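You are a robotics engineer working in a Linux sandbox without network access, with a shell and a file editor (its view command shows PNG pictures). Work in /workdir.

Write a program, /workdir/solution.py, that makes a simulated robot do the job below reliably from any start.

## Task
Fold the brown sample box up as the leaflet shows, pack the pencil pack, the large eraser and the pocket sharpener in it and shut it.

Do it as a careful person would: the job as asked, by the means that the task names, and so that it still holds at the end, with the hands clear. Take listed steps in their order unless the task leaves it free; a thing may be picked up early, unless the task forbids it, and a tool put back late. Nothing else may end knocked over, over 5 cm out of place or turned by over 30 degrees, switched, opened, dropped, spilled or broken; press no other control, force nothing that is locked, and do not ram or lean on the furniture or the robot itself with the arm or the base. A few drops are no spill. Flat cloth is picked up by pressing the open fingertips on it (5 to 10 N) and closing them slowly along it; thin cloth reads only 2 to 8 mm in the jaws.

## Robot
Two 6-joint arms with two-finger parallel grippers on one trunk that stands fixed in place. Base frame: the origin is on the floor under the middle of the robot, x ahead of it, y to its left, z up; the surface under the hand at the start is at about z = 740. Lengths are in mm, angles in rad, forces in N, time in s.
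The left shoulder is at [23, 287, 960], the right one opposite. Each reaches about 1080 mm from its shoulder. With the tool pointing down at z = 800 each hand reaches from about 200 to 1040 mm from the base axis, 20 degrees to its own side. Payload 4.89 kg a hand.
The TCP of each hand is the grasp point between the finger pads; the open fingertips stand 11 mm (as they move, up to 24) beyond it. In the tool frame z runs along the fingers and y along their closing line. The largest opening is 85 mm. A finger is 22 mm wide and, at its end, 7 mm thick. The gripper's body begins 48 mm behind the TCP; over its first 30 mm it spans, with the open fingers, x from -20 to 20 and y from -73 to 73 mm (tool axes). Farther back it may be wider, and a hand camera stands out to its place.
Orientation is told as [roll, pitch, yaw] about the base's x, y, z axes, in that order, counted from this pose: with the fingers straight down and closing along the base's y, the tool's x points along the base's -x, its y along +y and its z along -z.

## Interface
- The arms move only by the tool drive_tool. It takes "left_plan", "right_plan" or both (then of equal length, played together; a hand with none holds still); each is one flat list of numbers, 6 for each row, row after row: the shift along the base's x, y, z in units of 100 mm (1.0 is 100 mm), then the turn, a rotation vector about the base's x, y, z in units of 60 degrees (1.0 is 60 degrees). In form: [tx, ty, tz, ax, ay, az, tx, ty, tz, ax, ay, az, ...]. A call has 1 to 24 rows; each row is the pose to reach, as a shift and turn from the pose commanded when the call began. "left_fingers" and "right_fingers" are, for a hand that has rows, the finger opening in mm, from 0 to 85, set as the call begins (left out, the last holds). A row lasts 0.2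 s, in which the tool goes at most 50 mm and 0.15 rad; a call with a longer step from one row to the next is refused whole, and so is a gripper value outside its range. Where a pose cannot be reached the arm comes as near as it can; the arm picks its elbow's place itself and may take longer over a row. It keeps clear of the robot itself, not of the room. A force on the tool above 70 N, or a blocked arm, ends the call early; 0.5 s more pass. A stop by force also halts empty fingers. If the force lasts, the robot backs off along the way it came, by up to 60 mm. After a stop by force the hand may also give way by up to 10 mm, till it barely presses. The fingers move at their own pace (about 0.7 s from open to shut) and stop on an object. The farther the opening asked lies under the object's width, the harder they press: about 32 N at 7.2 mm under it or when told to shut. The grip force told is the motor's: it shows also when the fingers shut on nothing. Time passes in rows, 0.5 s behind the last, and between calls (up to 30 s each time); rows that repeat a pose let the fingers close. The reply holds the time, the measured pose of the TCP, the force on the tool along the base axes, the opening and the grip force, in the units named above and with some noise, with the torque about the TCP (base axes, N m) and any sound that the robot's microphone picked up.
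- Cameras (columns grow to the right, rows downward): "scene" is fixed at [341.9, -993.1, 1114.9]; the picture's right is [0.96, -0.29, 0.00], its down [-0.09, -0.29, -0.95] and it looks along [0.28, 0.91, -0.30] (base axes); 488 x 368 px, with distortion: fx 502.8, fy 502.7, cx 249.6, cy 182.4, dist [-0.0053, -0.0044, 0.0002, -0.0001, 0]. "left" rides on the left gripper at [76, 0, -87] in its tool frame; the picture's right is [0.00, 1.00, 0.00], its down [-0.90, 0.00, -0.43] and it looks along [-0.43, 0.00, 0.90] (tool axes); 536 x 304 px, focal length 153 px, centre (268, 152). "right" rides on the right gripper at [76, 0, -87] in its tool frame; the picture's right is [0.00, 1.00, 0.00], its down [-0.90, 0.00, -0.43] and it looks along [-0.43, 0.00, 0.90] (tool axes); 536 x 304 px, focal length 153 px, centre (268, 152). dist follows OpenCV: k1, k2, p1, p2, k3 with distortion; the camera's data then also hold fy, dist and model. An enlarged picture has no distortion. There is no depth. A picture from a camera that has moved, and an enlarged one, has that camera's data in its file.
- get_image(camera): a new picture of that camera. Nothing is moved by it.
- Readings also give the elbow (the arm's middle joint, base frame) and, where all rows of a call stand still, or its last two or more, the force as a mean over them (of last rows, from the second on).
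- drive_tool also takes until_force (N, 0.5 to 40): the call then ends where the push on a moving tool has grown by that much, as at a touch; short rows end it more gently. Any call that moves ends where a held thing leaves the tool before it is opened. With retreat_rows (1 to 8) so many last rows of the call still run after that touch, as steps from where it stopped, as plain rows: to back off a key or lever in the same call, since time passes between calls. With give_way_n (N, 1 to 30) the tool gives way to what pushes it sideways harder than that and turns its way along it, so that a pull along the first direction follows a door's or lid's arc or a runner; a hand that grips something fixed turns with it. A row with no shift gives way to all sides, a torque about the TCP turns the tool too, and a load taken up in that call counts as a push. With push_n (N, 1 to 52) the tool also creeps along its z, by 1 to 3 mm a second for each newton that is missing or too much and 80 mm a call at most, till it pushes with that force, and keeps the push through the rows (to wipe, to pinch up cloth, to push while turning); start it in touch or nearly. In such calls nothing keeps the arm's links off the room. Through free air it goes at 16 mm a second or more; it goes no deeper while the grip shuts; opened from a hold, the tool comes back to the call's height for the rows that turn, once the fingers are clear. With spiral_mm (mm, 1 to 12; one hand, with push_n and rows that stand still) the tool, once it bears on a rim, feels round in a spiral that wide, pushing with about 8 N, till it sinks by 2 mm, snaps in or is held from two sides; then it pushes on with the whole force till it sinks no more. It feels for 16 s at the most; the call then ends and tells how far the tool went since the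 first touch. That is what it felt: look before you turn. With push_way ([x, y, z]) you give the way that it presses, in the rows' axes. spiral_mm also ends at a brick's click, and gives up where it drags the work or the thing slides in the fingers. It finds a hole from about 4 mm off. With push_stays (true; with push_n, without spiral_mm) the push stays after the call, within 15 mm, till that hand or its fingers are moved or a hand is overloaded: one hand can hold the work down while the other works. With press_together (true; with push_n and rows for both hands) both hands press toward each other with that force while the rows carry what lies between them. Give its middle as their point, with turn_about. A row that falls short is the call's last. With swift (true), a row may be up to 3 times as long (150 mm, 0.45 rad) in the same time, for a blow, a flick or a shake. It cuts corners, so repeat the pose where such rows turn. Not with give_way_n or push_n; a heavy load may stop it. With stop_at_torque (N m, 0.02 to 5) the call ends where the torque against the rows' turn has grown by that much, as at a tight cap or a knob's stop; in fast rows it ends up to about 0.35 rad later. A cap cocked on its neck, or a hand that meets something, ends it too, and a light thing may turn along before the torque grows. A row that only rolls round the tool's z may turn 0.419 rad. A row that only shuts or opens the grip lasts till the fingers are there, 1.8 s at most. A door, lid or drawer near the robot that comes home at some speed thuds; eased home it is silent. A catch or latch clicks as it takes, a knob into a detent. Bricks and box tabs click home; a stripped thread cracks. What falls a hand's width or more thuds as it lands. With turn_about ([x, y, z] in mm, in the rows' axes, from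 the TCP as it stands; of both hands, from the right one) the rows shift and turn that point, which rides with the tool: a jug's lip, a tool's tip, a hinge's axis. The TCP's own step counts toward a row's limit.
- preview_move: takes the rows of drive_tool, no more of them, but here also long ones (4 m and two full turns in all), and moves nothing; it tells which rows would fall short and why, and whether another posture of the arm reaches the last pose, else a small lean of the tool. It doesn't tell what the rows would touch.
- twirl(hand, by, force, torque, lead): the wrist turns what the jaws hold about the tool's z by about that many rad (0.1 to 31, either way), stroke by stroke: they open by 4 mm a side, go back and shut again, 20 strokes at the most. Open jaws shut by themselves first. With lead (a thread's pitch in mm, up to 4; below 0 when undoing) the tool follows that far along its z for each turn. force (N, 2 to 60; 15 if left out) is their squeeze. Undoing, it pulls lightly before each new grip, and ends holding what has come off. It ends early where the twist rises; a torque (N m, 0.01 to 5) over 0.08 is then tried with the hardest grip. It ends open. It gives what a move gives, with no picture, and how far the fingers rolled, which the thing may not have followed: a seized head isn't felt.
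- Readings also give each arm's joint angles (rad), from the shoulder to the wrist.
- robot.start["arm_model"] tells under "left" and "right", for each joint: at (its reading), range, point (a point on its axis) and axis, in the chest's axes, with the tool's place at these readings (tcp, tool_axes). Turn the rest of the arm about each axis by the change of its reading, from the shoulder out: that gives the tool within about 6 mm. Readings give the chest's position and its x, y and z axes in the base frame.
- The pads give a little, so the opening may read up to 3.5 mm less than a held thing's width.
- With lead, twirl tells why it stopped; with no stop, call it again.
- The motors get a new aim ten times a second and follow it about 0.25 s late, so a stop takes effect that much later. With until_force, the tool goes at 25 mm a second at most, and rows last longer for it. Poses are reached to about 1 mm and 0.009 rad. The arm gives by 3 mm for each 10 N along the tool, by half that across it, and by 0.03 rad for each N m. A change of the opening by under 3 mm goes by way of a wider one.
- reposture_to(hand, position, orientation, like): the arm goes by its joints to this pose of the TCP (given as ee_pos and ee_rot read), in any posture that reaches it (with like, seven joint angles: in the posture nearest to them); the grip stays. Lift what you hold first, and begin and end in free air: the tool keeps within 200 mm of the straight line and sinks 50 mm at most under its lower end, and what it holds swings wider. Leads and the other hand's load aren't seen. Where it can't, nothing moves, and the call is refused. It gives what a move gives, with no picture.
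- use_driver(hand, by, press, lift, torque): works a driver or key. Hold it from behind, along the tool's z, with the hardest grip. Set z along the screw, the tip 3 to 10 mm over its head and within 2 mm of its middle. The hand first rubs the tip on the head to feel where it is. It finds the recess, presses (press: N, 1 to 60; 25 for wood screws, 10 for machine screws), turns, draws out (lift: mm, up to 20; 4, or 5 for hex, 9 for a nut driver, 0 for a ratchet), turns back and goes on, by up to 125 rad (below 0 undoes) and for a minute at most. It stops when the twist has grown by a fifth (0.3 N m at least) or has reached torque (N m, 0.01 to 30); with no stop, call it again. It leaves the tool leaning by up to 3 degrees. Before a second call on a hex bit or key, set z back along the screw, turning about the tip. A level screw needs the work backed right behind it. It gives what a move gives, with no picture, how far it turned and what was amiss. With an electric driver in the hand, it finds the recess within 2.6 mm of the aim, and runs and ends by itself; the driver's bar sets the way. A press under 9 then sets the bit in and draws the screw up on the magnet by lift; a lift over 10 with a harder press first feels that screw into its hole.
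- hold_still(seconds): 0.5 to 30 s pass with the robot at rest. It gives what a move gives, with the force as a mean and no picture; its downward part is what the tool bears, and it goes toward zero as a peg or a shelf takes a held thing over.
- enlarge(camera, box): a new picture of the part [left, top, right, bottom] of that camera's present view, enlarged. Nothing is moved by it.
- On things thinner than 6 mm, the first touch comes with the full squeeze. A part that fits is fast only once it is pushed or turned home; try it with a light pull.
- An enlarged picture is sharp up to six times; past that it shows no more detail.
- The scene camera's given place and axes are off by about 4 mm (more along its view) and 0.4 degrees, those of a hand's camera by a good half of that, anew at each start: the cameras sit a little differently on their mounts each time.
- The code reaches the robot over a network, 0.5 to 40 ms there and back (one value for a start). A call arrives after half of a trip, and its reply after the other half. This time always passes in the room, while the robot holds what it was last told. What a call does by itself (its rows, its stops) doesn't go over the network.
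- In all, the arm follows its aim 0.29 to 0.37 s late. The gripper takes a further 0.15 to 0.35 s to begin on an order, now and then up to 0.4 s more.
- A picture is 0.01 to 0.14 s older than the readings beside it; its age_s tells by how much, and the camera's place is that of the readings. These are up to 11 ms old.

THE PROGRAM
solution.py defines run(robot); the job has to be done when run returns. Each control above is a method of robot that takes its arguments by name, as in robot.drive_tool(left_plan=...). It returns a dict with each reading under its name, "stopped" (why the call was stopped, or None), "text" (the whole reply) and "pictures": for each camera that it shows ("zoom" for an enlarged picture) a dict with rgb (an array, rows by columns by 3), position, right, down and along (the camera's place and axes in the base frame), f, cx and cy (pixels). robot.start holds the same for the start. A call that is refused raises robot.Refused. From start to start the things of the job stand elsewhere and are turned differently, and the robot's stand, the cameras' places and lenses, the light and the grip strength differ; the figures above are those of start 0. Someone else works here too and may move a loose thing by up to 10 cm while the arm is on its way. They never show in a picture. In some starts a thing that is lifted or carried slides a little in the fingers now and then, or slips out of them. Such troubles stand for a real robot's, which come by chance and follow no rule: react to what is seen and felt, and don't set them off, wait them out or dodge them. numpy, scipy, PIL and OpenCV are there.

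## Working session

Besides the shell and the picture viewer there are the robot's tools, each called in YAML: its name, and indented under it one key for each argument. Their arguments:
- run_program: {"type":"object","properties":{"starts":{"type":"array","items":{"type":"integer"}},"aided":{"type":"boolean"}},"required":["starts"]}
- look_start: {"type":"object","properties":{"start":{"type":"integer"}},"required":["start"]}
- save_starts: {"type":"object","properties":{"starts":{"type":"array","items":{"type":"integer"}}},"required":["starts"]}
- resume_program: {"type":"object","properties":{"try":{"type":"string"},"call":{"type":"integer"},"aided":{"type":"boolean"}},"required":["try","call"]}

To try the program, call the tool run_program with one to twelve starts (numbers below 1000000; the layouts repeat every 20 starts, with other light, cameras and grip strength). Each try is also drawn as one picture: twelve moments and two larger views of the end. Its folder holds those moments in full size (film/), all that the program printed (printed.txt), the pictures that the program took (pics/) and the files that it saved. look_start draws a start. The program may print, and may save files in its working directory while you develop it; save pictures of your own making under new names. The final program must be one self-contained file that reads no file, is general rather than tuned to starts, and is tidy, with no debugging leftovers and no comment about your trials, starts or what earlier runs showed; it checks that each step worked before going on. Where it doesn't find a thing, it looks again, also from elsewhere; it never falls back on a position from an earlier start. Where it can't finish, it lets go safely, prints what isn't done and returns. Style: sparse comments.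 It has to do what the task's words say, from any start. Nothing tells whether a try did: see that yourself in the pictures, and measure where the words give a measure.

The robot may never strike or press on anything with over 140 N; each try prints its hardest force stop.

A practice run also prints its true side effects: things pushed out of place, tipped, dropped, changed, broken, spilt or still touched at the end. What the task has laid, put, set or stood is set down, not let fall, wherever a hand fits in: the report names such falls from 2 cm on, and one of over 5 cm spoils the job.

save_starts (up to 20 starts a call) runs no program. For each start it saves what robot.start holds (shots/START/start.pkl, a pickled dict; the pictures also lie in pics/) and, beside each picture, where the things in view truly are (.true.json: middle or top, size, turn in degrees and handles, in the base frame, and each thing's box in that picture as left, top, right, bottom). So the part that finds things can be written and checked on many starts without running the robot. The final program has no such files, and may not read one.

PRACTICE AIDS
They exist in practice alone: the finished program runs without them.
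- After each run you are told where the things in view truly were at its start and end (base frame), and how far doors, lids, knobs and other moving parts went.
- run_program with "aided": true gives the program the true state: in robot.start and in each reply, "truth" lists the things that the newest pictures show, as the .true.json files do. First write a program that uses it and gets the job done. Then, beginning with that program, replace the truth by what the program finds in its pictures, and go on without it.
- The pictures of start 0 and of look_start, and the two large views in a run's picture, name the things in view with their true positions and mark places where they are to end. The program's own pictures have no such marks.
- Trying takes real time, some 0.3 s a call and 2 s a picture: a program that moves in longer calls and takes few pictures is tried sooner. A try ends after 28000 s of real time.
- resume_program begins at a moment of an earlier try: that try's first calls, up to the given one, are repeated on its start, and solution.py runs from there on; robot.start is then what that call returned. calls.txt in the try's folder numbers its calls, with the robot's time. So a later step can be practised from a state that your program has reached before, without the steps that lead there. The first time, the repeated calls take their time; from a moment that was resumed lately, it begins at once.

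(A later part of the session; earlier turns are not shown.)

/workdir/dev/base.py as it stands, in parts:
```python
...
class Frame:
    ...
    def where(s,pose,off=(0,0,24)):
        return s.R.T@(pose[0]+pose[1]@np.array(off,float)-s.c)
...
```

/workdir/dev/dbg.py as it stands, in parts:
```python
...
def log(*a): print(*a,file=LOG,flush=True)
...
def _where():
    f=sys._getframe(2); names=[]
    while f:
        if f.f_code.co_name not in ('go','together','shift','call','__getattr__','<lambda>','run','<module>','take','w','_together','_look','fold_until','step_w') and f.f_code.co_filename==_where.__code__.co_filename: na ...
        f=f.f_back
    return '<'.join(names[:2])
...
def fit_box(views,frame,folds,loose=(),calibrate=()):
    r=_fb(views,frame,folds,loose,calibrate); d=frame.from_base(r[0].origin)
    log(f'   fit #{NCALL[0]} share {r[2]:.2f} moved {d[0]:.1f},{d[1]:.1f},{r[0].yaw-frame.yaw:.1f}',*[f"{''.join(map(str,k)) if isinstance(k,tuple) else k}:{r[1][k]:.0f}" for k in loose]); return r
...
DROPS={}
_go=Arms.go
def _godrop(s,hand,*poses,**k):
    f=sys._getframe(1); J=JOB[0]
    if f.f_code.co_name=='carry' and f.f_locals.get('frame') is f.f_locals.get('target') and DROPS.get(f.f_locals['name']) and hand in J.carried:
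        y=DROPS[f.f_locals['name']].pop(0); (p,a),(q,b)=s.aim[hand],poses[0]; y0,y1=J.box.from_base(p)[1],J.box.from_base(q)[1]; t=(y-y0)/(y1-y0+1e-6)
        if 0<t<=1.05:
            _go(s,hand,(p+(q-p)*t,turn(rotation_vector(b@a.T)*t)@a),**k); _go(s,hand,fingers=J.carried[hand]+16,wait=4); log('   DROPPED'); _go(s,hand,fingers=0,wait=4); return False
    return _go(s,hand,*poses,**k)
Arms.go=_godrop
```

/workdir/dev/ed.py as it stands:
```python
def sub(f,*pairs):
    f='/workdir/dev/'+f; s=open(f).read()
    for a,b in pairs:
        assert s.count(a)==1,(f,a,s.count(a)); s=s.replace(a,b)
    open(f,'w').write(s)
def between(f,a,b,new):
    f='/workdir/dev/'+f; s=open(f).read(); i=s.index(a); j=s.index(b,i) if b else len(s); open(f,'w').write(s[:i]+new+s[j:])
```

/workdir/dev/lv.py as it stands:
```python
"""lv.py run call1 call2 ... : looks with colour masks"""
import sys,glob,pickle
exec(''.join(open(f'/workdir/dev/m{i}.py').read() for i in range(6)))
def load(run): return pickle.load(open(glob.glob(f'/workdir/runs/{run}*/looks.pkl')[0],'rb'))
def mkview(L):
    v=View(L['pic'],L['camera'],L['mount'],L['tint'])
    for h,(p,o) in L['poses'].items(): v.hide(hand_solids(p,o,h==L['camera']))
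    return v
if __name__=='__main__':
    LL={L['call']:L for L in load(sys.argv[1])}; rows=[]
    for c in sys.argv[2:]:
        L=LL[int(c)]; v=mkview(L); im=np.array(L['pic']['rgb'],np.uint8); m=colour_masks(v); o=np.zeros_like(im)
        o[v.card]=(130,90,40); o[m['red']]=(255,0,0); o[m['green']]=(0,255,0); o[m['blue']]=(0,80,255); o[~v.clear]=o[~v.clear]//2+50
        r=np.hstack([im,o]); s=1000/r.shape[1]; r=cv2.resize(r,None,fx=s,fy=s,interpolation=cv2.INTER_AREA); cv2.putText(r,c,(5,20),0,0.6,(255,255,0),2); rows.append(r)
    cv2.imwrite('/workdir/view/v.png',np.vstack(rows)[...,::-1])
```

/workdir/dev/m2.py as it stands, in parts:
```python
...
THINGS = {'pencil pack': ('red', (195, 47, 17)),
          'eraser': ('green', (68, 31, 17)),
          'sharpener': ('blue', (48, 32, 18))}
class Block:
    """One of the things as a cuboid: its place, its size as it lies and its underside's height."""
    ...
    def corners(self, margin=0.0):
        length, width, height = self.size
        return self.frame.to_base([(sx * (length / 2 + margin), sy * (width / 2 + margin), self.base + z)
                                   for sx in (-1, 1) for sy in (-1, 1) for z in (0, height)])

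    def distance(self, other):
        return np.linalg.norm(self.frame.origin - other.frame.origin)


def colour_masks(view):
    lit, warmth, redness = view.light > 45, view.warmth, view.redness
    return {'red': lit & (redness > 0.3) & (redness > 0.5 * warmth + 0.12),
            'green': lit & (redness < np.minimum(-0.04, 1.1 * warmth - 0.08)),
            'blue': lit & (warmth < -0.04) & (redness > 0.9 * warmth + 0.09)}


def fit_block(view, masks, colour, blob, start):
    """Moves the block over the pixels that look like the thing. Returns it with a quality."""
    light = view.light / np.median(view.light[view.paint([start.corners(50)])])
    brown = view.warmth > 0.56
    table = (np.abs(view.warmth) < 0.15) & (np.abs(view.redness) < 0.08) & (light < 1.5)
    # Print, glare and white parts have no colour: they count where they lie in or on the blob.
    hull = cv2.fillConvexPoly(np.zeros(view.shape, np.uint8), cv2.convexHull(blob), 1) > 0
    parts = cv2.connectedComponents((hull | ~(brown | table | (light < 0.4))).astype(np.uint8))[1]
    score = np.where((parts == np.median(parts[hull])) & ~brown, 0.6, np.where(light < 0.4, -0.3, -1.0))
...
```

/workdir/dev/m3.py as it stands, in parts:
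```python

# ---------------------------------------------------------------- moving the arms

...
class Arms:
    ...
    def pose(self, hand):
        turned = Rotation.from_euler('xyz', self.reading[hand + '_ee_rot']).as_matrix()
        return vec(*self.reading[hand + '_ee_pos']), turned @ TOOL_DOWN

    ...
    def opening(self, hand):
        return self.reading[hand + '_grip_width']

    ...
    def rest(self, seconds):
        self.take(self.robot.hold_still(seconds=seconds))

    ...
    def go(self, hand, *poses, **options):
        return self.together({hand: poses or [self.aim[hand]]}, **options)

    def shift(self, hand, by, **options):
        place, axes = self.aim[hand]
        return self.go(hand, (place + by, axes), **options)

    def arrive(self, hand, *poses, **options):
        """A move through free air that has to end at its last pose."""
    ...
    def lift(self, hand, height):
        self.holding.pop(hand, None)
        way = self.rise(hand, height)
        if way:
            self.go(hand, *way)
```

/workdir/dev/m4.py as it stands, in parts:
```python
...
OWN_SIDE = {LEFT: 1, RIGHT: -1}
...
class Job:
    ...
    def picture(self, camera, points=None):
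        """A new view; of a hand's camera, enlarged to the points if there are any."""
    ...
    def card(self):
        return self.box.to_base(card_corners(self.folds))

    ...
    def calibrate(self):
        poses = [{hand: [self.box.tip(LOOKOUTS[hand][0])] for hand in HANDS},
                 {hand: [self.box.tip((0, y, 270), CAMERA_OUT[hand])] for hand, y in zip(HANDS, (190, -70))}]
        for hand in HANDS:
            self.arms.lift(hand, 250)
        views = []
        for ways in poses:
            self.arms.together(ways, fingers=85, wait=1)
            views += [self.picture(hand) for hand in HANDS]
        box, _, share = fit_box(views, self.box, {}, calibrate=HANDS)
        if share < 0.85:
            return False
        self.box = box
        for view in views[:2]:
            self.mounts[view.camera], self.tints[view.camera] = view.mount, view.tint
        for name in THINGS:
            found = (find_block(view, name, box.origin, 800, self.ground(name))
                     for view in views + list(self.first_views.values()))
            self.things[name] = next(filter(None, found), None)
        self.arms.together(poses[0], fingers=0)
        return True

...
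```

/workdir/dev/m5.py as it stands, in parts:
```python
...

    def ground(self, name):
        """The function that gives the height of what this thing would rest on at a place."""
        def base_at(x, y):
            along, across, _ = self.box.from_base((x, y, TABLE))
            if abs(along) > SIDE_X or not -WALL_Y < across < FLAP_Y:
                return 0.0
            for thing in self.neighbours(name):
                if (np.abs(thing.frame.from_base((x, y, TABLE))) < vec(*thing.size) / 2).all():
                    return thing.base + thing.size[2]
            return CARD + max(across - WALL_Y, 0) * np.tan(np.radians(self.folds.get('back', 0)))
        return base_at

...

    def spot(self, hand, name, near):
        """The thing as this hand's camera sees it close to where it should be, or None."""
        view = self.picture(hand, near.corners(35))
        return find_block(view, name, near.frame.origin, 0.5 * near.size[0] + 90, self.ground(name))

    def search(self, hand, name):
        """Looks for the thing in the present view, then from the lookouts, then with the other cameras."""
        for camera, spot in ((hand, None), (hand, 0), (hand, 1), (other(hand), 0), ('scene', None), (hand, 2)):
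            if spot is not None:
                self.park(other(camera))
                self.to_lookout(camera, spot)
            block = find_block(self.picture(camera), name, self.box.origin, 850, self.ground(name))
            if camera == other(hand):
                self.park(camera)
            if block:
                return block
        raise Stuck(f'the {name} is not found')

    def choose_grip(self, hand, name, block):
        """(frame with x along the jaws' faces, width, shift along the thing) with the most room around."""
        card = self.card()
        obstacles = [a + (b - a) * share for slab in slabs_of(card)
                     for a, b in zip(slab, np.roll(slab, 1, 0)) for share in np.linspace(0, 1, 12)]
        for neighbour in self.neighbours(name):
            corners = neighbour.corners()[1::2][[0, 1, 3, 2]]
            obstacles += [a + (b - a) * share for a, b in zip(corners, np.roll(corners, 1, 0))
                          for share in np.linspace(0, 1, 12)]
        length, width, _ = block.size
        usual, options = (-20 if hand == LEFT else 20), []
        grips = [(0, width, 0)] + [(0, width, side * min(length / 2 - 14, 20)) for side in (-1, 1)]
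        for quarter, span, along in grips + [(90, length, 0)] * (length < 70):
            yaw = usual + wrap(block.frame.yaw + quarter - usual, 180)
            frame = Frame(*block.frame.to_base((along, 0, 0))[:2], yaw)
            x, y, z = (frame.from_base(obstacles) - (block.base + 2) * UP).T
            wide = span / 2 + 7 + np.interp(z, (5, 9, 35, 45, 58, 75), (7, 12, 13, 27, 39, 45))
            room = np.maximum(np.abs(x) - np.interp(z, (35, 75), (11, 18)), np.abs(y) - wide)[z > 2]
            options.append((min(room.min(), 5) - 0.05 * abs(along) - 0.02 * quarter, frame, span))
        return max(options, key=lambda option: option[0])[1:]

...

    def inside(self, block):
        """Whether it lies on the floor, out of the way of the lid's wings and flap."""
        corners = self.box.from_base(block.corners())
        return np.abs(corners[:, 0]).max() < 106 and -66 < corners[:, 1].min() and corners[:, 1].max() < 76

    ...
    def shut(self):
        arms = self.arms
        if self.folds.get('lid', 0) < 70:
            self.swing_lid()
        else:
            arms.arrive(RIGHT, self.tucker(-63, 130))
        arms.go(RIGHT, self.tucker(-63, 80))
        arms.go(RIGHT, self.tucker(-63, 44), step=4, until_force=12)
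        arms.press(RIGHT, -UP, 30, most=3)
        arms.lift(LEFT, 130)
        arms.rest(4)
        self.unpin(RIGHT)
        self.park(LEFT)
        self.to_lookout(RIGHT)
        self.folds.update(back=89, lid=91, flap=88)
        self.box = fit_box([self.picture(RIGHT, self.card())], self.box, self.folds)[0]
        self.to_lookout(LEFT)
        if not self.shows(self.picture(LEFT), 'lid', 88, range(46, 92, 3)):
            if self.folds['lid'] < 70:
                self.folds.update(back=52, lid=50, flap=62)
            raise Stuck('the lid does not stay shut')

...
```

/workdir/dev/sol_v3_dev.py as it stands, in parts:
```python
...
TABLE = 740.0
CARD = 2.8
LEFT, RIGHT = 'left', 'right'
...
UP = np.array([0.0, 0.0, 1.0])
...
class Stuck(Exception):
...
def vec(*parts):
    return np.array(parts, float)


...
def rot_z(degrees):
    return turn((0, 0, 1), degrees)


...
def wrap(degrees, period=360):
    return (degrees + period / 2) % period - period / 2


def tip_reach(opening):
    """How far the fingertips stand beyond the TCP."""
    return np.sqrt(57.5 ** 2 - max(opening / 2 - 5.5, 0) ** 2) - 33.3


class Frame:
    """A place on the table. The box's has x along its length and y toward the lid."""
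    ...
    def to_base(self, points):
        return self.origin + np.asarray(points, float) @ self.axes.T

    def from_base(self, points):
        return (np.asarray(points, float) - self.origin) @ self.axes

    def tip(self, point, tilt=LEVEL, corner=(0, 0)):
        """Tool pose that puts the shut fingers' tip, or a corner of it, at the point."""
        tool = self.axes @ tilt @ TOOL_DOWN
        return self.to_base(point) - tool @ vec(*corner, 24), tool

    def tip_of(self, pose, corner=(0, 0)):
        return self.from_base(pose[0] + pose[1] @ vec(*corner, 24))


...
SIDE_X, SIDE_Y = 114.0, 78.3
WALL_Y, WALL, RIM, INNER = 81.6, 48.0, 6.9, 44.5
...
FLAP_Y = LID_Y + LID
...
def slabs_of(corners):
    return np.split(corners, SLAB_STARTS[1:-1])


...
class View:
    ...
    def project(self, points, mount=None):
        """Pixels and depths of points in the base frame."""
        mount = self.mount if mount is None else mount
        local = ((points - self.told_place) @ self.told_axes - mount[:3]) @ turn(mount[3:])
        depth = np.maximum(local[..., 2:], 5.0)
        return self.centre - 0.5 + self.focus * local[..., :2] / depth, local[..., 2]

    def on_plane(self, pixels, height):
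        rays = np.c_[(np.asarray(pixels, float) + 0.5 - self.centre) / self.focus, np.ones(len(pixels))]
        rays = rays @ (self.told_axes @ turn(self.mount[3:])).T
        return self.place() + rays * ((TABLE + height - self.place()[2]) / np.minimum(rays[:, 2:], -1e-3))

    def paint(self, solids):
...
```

View /workdir/view/v.png

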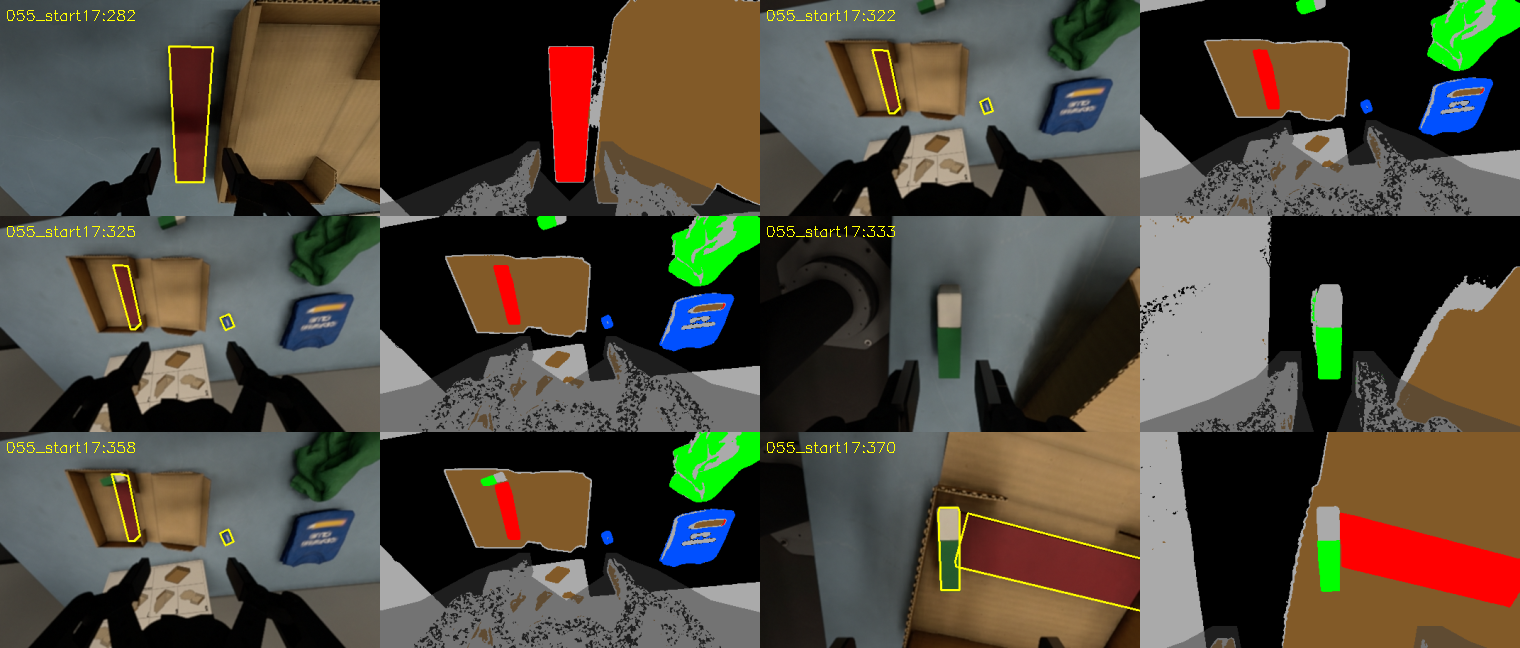

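```bash
cd /workdir/dev; python3 - <<'E'
from ed import sub, between
between('m2.py',"def fit_block","# ---------------------------------------------------------------- moving" if False else None,'''def likeness(view, masks, colour, blob, around):
    """For each pixel, how much it looks like part of the blob's thing, and whether like table or card."""
    light = view.light / np.median(view.light[around])
    brown = view.warmth > 0.56
    table = (np.abs(view.warmth) < 0.15) & (np.abs(view.redness) < 0.08) & (light < 1.5)
    # Print, glare and white parts have no colour: they count where they lie in or on the blob.
    hull = cv2.fillConvexPoly(np.zeros(view.shape, np.uint8), cv2.convexHull(blob), 1) > 0
    parts = cv2.connectedComponents((hull | ~(brown | table | (light < 0.4))).astype(np.uint8))[1]
    score = np.where((parts == np.median(parts[hull])) & ~brown, 0.6, np.where(light < 0.4, -0.3, -1.0))
    for name, mask in masks.items():
        score[mask] = 1.0 if name == colour else -1.0
    return score * view.clear, table | brown


def fit_block(view, score, middle, size, base):
    """Moves a block of this size from a pixel to where it covers the most score. Returns both."""
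    def cover(values):
        return score[view.paint([Block(*values, size, base).corners()])].sum()

    x, y, _ = view.on_plane([middle], base + 0.75 * size[2])[0]
    values = max((vec(x, y, yaw) + rot_z(yaw) @ vec(along, 0, 0)
                  for yaw in range(0, 180, 15) for along in (-11, 0, 11)), key=cover)
    best = cover(values)
    for step in (8, 4, 2, 1, 0.5):
        for _ in range(12):
            moves = np.vstack([rot_z(values[2]).T, -rot_z(values[2]).T]) * step
            trial = max(values + moves, key=cover)
            if cover(trial) <= best:
                break
            values, best = trial, cover(trial)
    return best, Block(*values, size, base)


def find_block(view, name, near, within, bases_at):
    """The best match for the named thing, however it lies, within a distance of a place, or None."""
    colour, (length, width, height) = THINGS[name]
    sizes = {(length, width, height): 1.0, (length, height, width): 0.9}
    if length < 70:
        sizes[width, height, length] = 0.8
    masks = colour_masks(view)
    blobs = cv2.morphologyEx((masks[colour] & view.clear).astype(np.uint8), cv2.MORPH_CLOSE, np.ones((5, 5)))
    best = 0.45, None
    for blob in cv2.findContours(blobs, cv2.RETR_EXTERNAL, cv2.CHAIN_APPROX_NONE)[0]:
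        pixels, bases = blob[:, 0], [0.0]
        for _ in range(2):
            (x, y), sides, _ = cv2.minAreaRect(view.on_plane(pixels, bases[0] + height)[:, :2].astype(np.float32))
            bases = bases_at(x, y)
        away = np.hypot(x - near[0], y - near[1])
        cut_off = pixels.min() < 1 or (pixels + 2 > view.shape[::-1]).any()
        if (len(pixels) < 8 or away > within or (cut_off and away > 150)
                or not 0.06 * length * width < sides[0] * sides[1] < 3 * length * width):
            continue
        middle = view.project(vec(x, y, TABLE + bases[0] + height))[0]
        score, ground = likeness(view, masks, colour, blob, view.paint([Block(x, y, 0, (150, 150, 50)).corners()]))
        cover, block = max((fit_block(view, score, middle, size, base) for size in sizes for base in bases),
                           key=lambda fit: fit[0] * sizes[fit[1].size] * (1 if fit[1].base == bases[0] else 0.97))
        shown = (view.paint([block.corners()]) & view.clear).sum()
        whole = cv2.contourArea(cv2.convexHull(view.project(block.corners())[0].astype(np.float32)))
        ring = view.paint([block.corners(14)]) & ~view.paint([block.corners(4)]) & view.clear
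        if shown > max(0.5 * whole, 25) and ring.any():
            quality = cover / shown - 2 * masks[colour][ring].mean() - max(0.5 - ground[ring].mean(), 0) - away / 5000
            if quality > best[0]:
                best = quality, block
    return best[1]

''')
between('m5.py',"    def ground","    def spot",'''    def floor_at(self, x, y):
        """Height of the box's floor, its open lid or the table."""
        along, across, _ = self.box.from_base((x, y, TABLE))
        if abs(along) > SIDE_X or not -WALL_Y < across < FLAP_Y:
            return 0.0
        return CARD + max(across - WALL_Y, 0) * np.tan(np.radians(self.folds.get('back', 0)))

    def neighbours(self, name):
        return [thing for key, thing in self.things.items() if thing and key != name]

    def find(self, view, name, near, within):
        def bases_at(x, y):
            return [self.floor_at(x, y)] + [
                thing.base + thing.size[2] for thing in self.neighbours(name)
                if (np.abs(thing.frame.from_base((x, y, TABLE))) < vec(*thing.size) / 2 + 25).all()]
        return find_block(view, name, near, within, bases_at)

    def obstacles(self, name):
        """Points along the edges of the card and of the other things' tops."""
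        outlines = [slab[len(slab) // 2:] for slab in slabs_of(self.card())]
        outlines += [thing.corners()[[1, 3, 7, 5]] for thing in self.neighbours(name)]
        return np.vstack([np.linspace(a, b, 25) for outline in outlines for a, b in zip(outline, np.roll(outline, 1, 0))])

''')
sub('m5.py',("return find_block(view, name, near.frame.origin, 0.5 * near.size[0] + 90, self.ground(name))","return self.find(view, name, near.frame.origin, 0.5 * near.size[0] + 90)"),
("find_block(self.picture(camera), name, self.box.origin, 850, self.ground(name))","self.find(self.picture(camera), name, self.box.origin, 850)"))
sub('m4.py',("find_block(view, name, box.origin, 800, self.ground(name))\n                     for view","self.find(view, name, box.origin, 800) for view"))
between('m5.py',"    def choose_grip","    def inside",'''    def room(self, name, frame, base, span):
        """How far open fingers round a thing this wide stay from all else."""
        x, y, z = (frame.from_base(self.obstacles(name)) - (base + 2) * UP).T
        wide = span / 2 + 7 + np.interp(z, (5, 9, 35, 45, 58, 75), (7, 12, 13, 27, 39, 45))
        return np.maximum(np.abs(x) - np.interp(z, (35, 75), (11, 18)), np.abs(y) - wide)[z > 2].min(initial=99)

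    def choose_grip(self, hand, name, block):
        """The frame, with x along the jaws' faces, and the width of the grip that has the most room."""
        length, width, _ = block.size
        usual, options = -20 * OWN_SIDE[hand], []
        grips = [(0, width, 0)] + [(0, width, side * min(length / 2 - 14, 20)) for side in (-1, 1)]
        for quarter, span, along in grips + [(90, length, 0)] * (length < 70):
            frame = Frame(*block.frame.to_base((along, 0, 0))[:2], usual + wrap(block.frame.yaw + quarter - usual, 180))
            room = min(self.room(name, frame, block.base, span), 5)
            options.append((room - 0.05 * abs(along) - 0.02 * quarter, frame, span))
        return max(options, key=lambda option: option[0])[1:]

    def drag(self, hand, name, block, frame):
        """With the fingertips on its top, draws the thing toward more room; one that stands tall tips over."""
        arms, on_top = self.arms, Frame(block.frame.x, block.frame.y, frame.yaw)
        shifts = [block.frame.axes @ vec(x, y, 0) for x, y in ((0, 28), (0, -28), (28, 0), (-28, 0))]

        def room_after(shift):
            return self.room(name, Frame(*(block.frame.origin + shift)[:2], block.frame.yaw), block.base, block.size[1])

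        arms.go(hand, on_top.tip((0, 0, 100)), fingers=0, wait=3)
        arms.go(hand, on_top.tip((0, 0, block.base + 8)), step=5, until_force=4)
        if arms.reading['stopped']:
            arms.shift(hand, max(shifts[:2 if block.size[2] > 40 else 4], key=room_after), step=3, push_n=5)
        arms.lift(hand, 150)

    def grasp(self, hand, block, frame, width):
        """Goes down round the thing, grips it and lifts it a little. Returns the height it was gripped at."""
        arms, low = self.arms, block.base + 2.5 + tip_reach(width) - 24
        arms.go(hand, frame.tip((0, 0, low)), step=5, until_force=6)
        reached = frame.tip_of(arms.pose(hand))[2]
        if reached > low + block.size[2] + 8:
            return None
        if reached > low + 3:
            low = reached + 3.5
            arms.go(hand, frame.tip((0, 0, low)))
        arms.go(hand, fingers=0, wait=5)
        arms.go(hand, frame.tip((0, 0, low + 14)), step=5, wait=1)
        if arms.opening(hand) < 8:
            return None
        self.carried[hand] = arms.opening(hand)
        if abs(arms.opening(hand) - width + 1.5) < 5:
            return low
        self.set_down(hand, frame, low)
        return None

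    def pick(self, hand, name):
        """Returns the thing as it lay, the grip's frame and its height."""
        arms, block, misses = self.arms, self.things[name], 0
        for attempt in range(8):
            block = block or self.search(hand, name)
            frame, width = self.choose_grip(hand, name, block)
            arms.lift(hand, 150)
            arms.arrive(hand, frame.tip((0, 0, 190)), frame.tip((0, 0, 135)), fingers=85, wait=1)
            block = self.spot(hand, name, block)
            if not block:
                continue
            frame, width = self.choose_grip(hand, name, block)
            if block.size[2] > 40 or misses == 2:
                self.drag(hand, name, block, frame)
                misses = 0
                continue
            arms.arrive(hand, frame.tip((0, 0, 125)), fingers=width + 14)
            arms.go(hand, frame.tip((0, 0, min(block.base + 70, 100))), step=15, wait=1, until_force=6)
            again = self.spot(hand, name, block)
            if again.distance(block) > 6 if again else attempt < 2:
                block = again or block
                continue
            height = self.grasp(hand, block, frame, width)
            if height is not None:
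                return block, frame, height
            misses += 1
            arms.go(hand, frame.tip((0, 0, 135)), step=15)
        raise Stuck(f'the {name} cannot be gripped')

    def set_down(self, hand, frame, height, slack=np.inf):
        """Lowers the carried thing till it touches, and lets it go unless that is too high up."""
        arms = self.arms
        arms.go(hand, frame.tip((0, 0, height - 4)), step=4, until_force=7)
        if frame.tip_of(arms.pose(hand))[2] > height + slack:
            return False
        arms.go(hand, fingers=min(self.carried.pop(hand) + 10, 85), wait=4)
        arms.shift(hand, 40 * UP, step=10)
        return True

    def low_way(self, name, size, stations, hang):
        """Poses through these frames that keep a carried thing of this size just over what lies below."""
        obstacles, way = self.obstacles(name), []
        for start, end in zip(stations, stations[1:]):
            count = int(np.linalg.norm(end.origin - start.origin) / 18 + abs(end.yaw - start.yaw) / 20) + 2
            for place in np.linspace((start.x, start.y, start.yaw), (end.x, end.y, end.yaw), count):
                frame = Frame(*place)
                x, y, z = np.abs(frame.from_base(obstacles)).T
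                gap = np.maximum(x - size[0] / 2 - 12, y - size[1] / 2 - 20).clip(0)
                under = max((z - 1.5 * gap).max(), self.floor_at(frame.x, frame.y) + 8, 18)
                way.append(frame.tip((0, 0, hang + under + 15)))
        return way

    def carry(self, hand, name, goal):
        """Takes the thing to its place in the box. Returns where it should now be and whether it was set down."""
        arms = self.arms
        block, grip, height = self.pick(hand, name)
        offset, turned = grip.from_base(block.frame.origin) * (1, 0, 0), block.frame.yaw - grip.yaw
        usual, hang = -60 if hand == LEFT else 20, height - block.base
        yaw = usual + wrap(self.box.yaw + goal[2] - turned - usual, 180)
        target = Frame(*(self.box.to_base((*goal[:2], 0)) - rot_z(yaw) @ offset)[:2], yaw)
        between_ears = [Frame(*self.box.to_base((0, y, 0))[:2], yaw) for y in (150, 50)
                        if hand == LEFT and self.box.from_base(grip.origin)[1] > y + 50]
        size = np.abs(grip.from_base(block.corners())).max(0) * 2
        way = self.low_way(name, size, [grip, *between_ears, target], hang)

        for poses in (way[:1], way[1:]):
            arrived = arms.go(hand, *poses, step=25, wait=1)
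            if not arrived:
                arms.rest(1)
            if arms.opening(hand) < self.carried[hand] - 6:
                del self.carried[hand]
                return None, False
        if arrived and self.set_down(hand, target, hang + CARD, slack=18):
            return Block(*target.to_base(offset)[:2], yaw + turned, block.size, CARD), True
        # It met a wall: back to where it lay, for a fresh look and a fresh grip.
        arms.lift(hand, 140)
        arms.go(hand, grip.tip((0, 0, 116)), step=20)
        self.set_down(hand, grip, height)
        return block, False

''')
sub('m5.py',("        self.box = fit_box([self.picture(RIGHT","        self.box = fit_box([self.picture(RIGHT"))
between('dbg.py',"def _godrop","Arms.go=_godrop",'''def _godrop(s,hand,*poses,**k):
    f=sys._getframe(1); J=JOB[0]
    if f.f_code.co_name=='carry' and len(poses)>1 and DROPS.get(f.f_locals['name']) and hand in J.carried:
        y=DROPS[f.f_locals['name']].pop(0); Y=[J.box.from_base(p)[1] for p,_ in poses]
        for i in range(len(Y)-1):
            t=(y-Y[i])/(Y[i+1]-Y[i]+1e-6)
            if 0<=t<=1:
                _go(s,hand,*poses[:i+1],(poses[i][0]+(poses[i+1][0]-poses[i][0])*t,poses[i][1]),**k); _go(s,hand,fingers=J.carried[hand]+16,wait=4); log('   DROPPED')
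                s.shift(hand,40*UP); _go(s,hand,fingers=0,wait=4); return False
    return _go(s,hand,*poses,**k)
''')
sub('dbg.py',("'_look','fold_until'","'_look','_godrop','fold_until'"),("Arms.go=_godrop\n",""))
E
sed -i 's/find_block(v,n,\(.*\),J.ground(n))/J.find(v,n,\1)/' t7.py lv2.py; cd ..; time python3 dev/t7.py 047 048 053 054 055| grep -v -E "start48 3[2-5]|look:|calibr.*miss" | cut -c1-400
```

```text
[(('era', 'hid'), 443), (('era', 'miss'), 39), (('era', 'off'), 3), (('era', 'ok'), 153), (('era', 'ok2'), 64), (('pen', 'hid'), 449), (('pen', 'miss'), 15), (('pen', 'off'), 36), (('pen', 'ok'), 229), (('pen', 'ok2'), 16), (('sha', 'hid'), 489), (('sha', 'miss'), 24), (('sha', 'ok'), 225), (('sha', 'ok2'), 7)]
053_start41 319 search sharpener miss 0.78
053_start48 304 search pencil pack miss 0.92
053_start48 307 search eraser miss 1.08
053_start48 309 search eraser miss 0.9
053_start48 309 search sharpener miss 1.18
real	1m24.290s
user	2m38.643s
sys	0m0.971s
```

```bash
cd /workdir; ls; ls dev; cat dev/B; wc -l dev/m*.py dev/dbg.py; cat dev/t7.py
```

```text
dev
pics
runs
shots
solution.py
start0
view
B
L
P
S
base.py
dbg.py
e1.py
e10.py
e11.py
e12.py
e13.py
e14.py
e15.py
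e16.py
e17.py
e18.py
e19.py
e2.py
e20.py
e21.py
e22.py
e23.py
e24.py
e25.py
e26.py
e27.py
e3.py
e4.py
e5.py
e6.py
e7.py
e8.py
e9.py
ed.py
lv.py
lv2.py
m0.py
m1.py
m2.py
m3.py
m4.py
m4_old.txt
m5.py
m5_old.txt
sol_v1.py
sol_v2.py
sol_v3_dev.py
steps.py
summ.py
t1.py
t10.py
t2.py
t3.py
t4.py
t5.py
t6.py
t7.py
t8.py
t9.py
vw.py
x.py
x2.py
#!/usr/bin/env python3
"""B [upto] | B run step [upto] | B final"""
import sys,glob,pickle
src=''.join(open(f'/workdir/dev/m{i}.py').read() for i in range(6)); a=sys.argv[1:]
if a!=['final']:
    state,frm,upto=None,0,99
    if len(a)==1: upto=int(a[0])
    if len(a)>=2:
        d=glob.glob(f'/workdir/runs/{a[0]}*')[0]; frm=int(a[1].rstrip('r')); state=open(f'{d}/state{a[1]}.pkl','rb').read(); upto=int(a[2]) if len(a)>2 else 99
        print(d,'call',pickle.loads(state)['call'])
    src+=open('/workdir/dev/dbg.py').read()+f'\nFROM,UPTO,STATE={frm},{upto},{state!r}\n'
compile(src,'s','exec'); open('/workdir/solution.py','w').write(src)
  150 dev/m0.py
  197 dev/m1.py
   95 dev/m2.py
  132 dev/m3.py
  428 dev/m4.py
  296 dev/m5.py
  109 dev/dbg.py
 1407 total
"""items in all saved looks: found / missed / false"""
import sys; sys.path.insert(0,'/workdir/dev')
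from lv import *
from multiprocessing import Pool
def hidden(v,J,tb):
    # share of the block's top that the card hides
    pts=tb.frame.to_base([(x*tb.size[0],y*tb.size[1],tb.base+tb.size[2]) for x in np.linspace(-.45,.45,5) for y in (-.4,0,.4)]); c=v.place(); hid=np.zeros(len(pts),bool)
    for slab in slabs_of(J.card()):
        P=slab[:len(slab)//2]; n=np.cross(P[1]-P[0],P[2]-P[1]); n/=np.linalg.norm(n); t=((P[0]-c)@n)/((pts-c)@n+1e-9); X=c+(pts-c)*t[:,None]
        hid|=(t>0)&(t<1)&np.all([np.cross(b-a,X-a)@n>0 for a,b in zip(P,np.roll(P,-1,0))],0)
    return hid.mean()
def one(f):
    out=[]
    for L in pickle.load(open(f,'rb')):
        if L['tint'] is None or not L['truth']: continue
        v=mkview(L); J=Job.__new__(Job); J.things={}; J.box=Frame(*L['box']); J.folds={'back':0,**L['folds']}
        if J.folds.get('lid',0)>10 or J.folds.get('tipped'): continue
        for n in THINGS:
            t=[t for t in L['truth'] if t['name'].endswith(n)]
            b=J.find(v,n,t[0]['centre'] if t and L['where'][:4]=='spot' else J.box.origin,190 if t and L['where'][:4]=='spot' else 850)
            tag=(f[14:25],L['call'],L['where'][:6],n)
            if t:
                t=t[0]; tb=Block(*t['centre'][:2],t['yaw'],THINGS[n][1],t['centre'][2]-740-THINGS[n][1][2]/2)
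                px=v.project(tb.corners())[0]; vis=(v.paint([tb.corners()])&v.clear).sum()/cv2.contourArea(cv2.convexHull(px.astype(np.float32)))*(1-hidden(v,J,tb))
                if tb.base>8: continue
                if b is None: out.append((*tag,'miss' if vis>0.75 else 'hid',round(vis,2)))
                else:
                    e=b.distance(tb); out.append((*tag,'ok' if e<6 and b.size==tb.size else ('off' if vis>0.75 and L['where'][:4]=='spot' else 'ok2') if e<25 else 'FALSE',round(e,1),round(wrap(b.frame.yaw-t['yaw'],180)),b.size==tb.size,round(vis,2)))
            elif b: out.append((*tag,'nottruth',np.round(b.frame.origin[:2]).tolist()))
    return out
if __name__=='__main__':
    R=sum(Pool(4).map(one,sorted(sum((glob.glob(f'/workdir/runs/{p}*/looks.pkl') for p in sys.argv[1:]),[]))),[])
    from collections import Counter
    print(sorted(Counter((r[3][:3],r[4]) for r in R).items()))
    for r in [r for r in R if r[4] not in('ok','ok2','hid')][:40]: print(*r)
```

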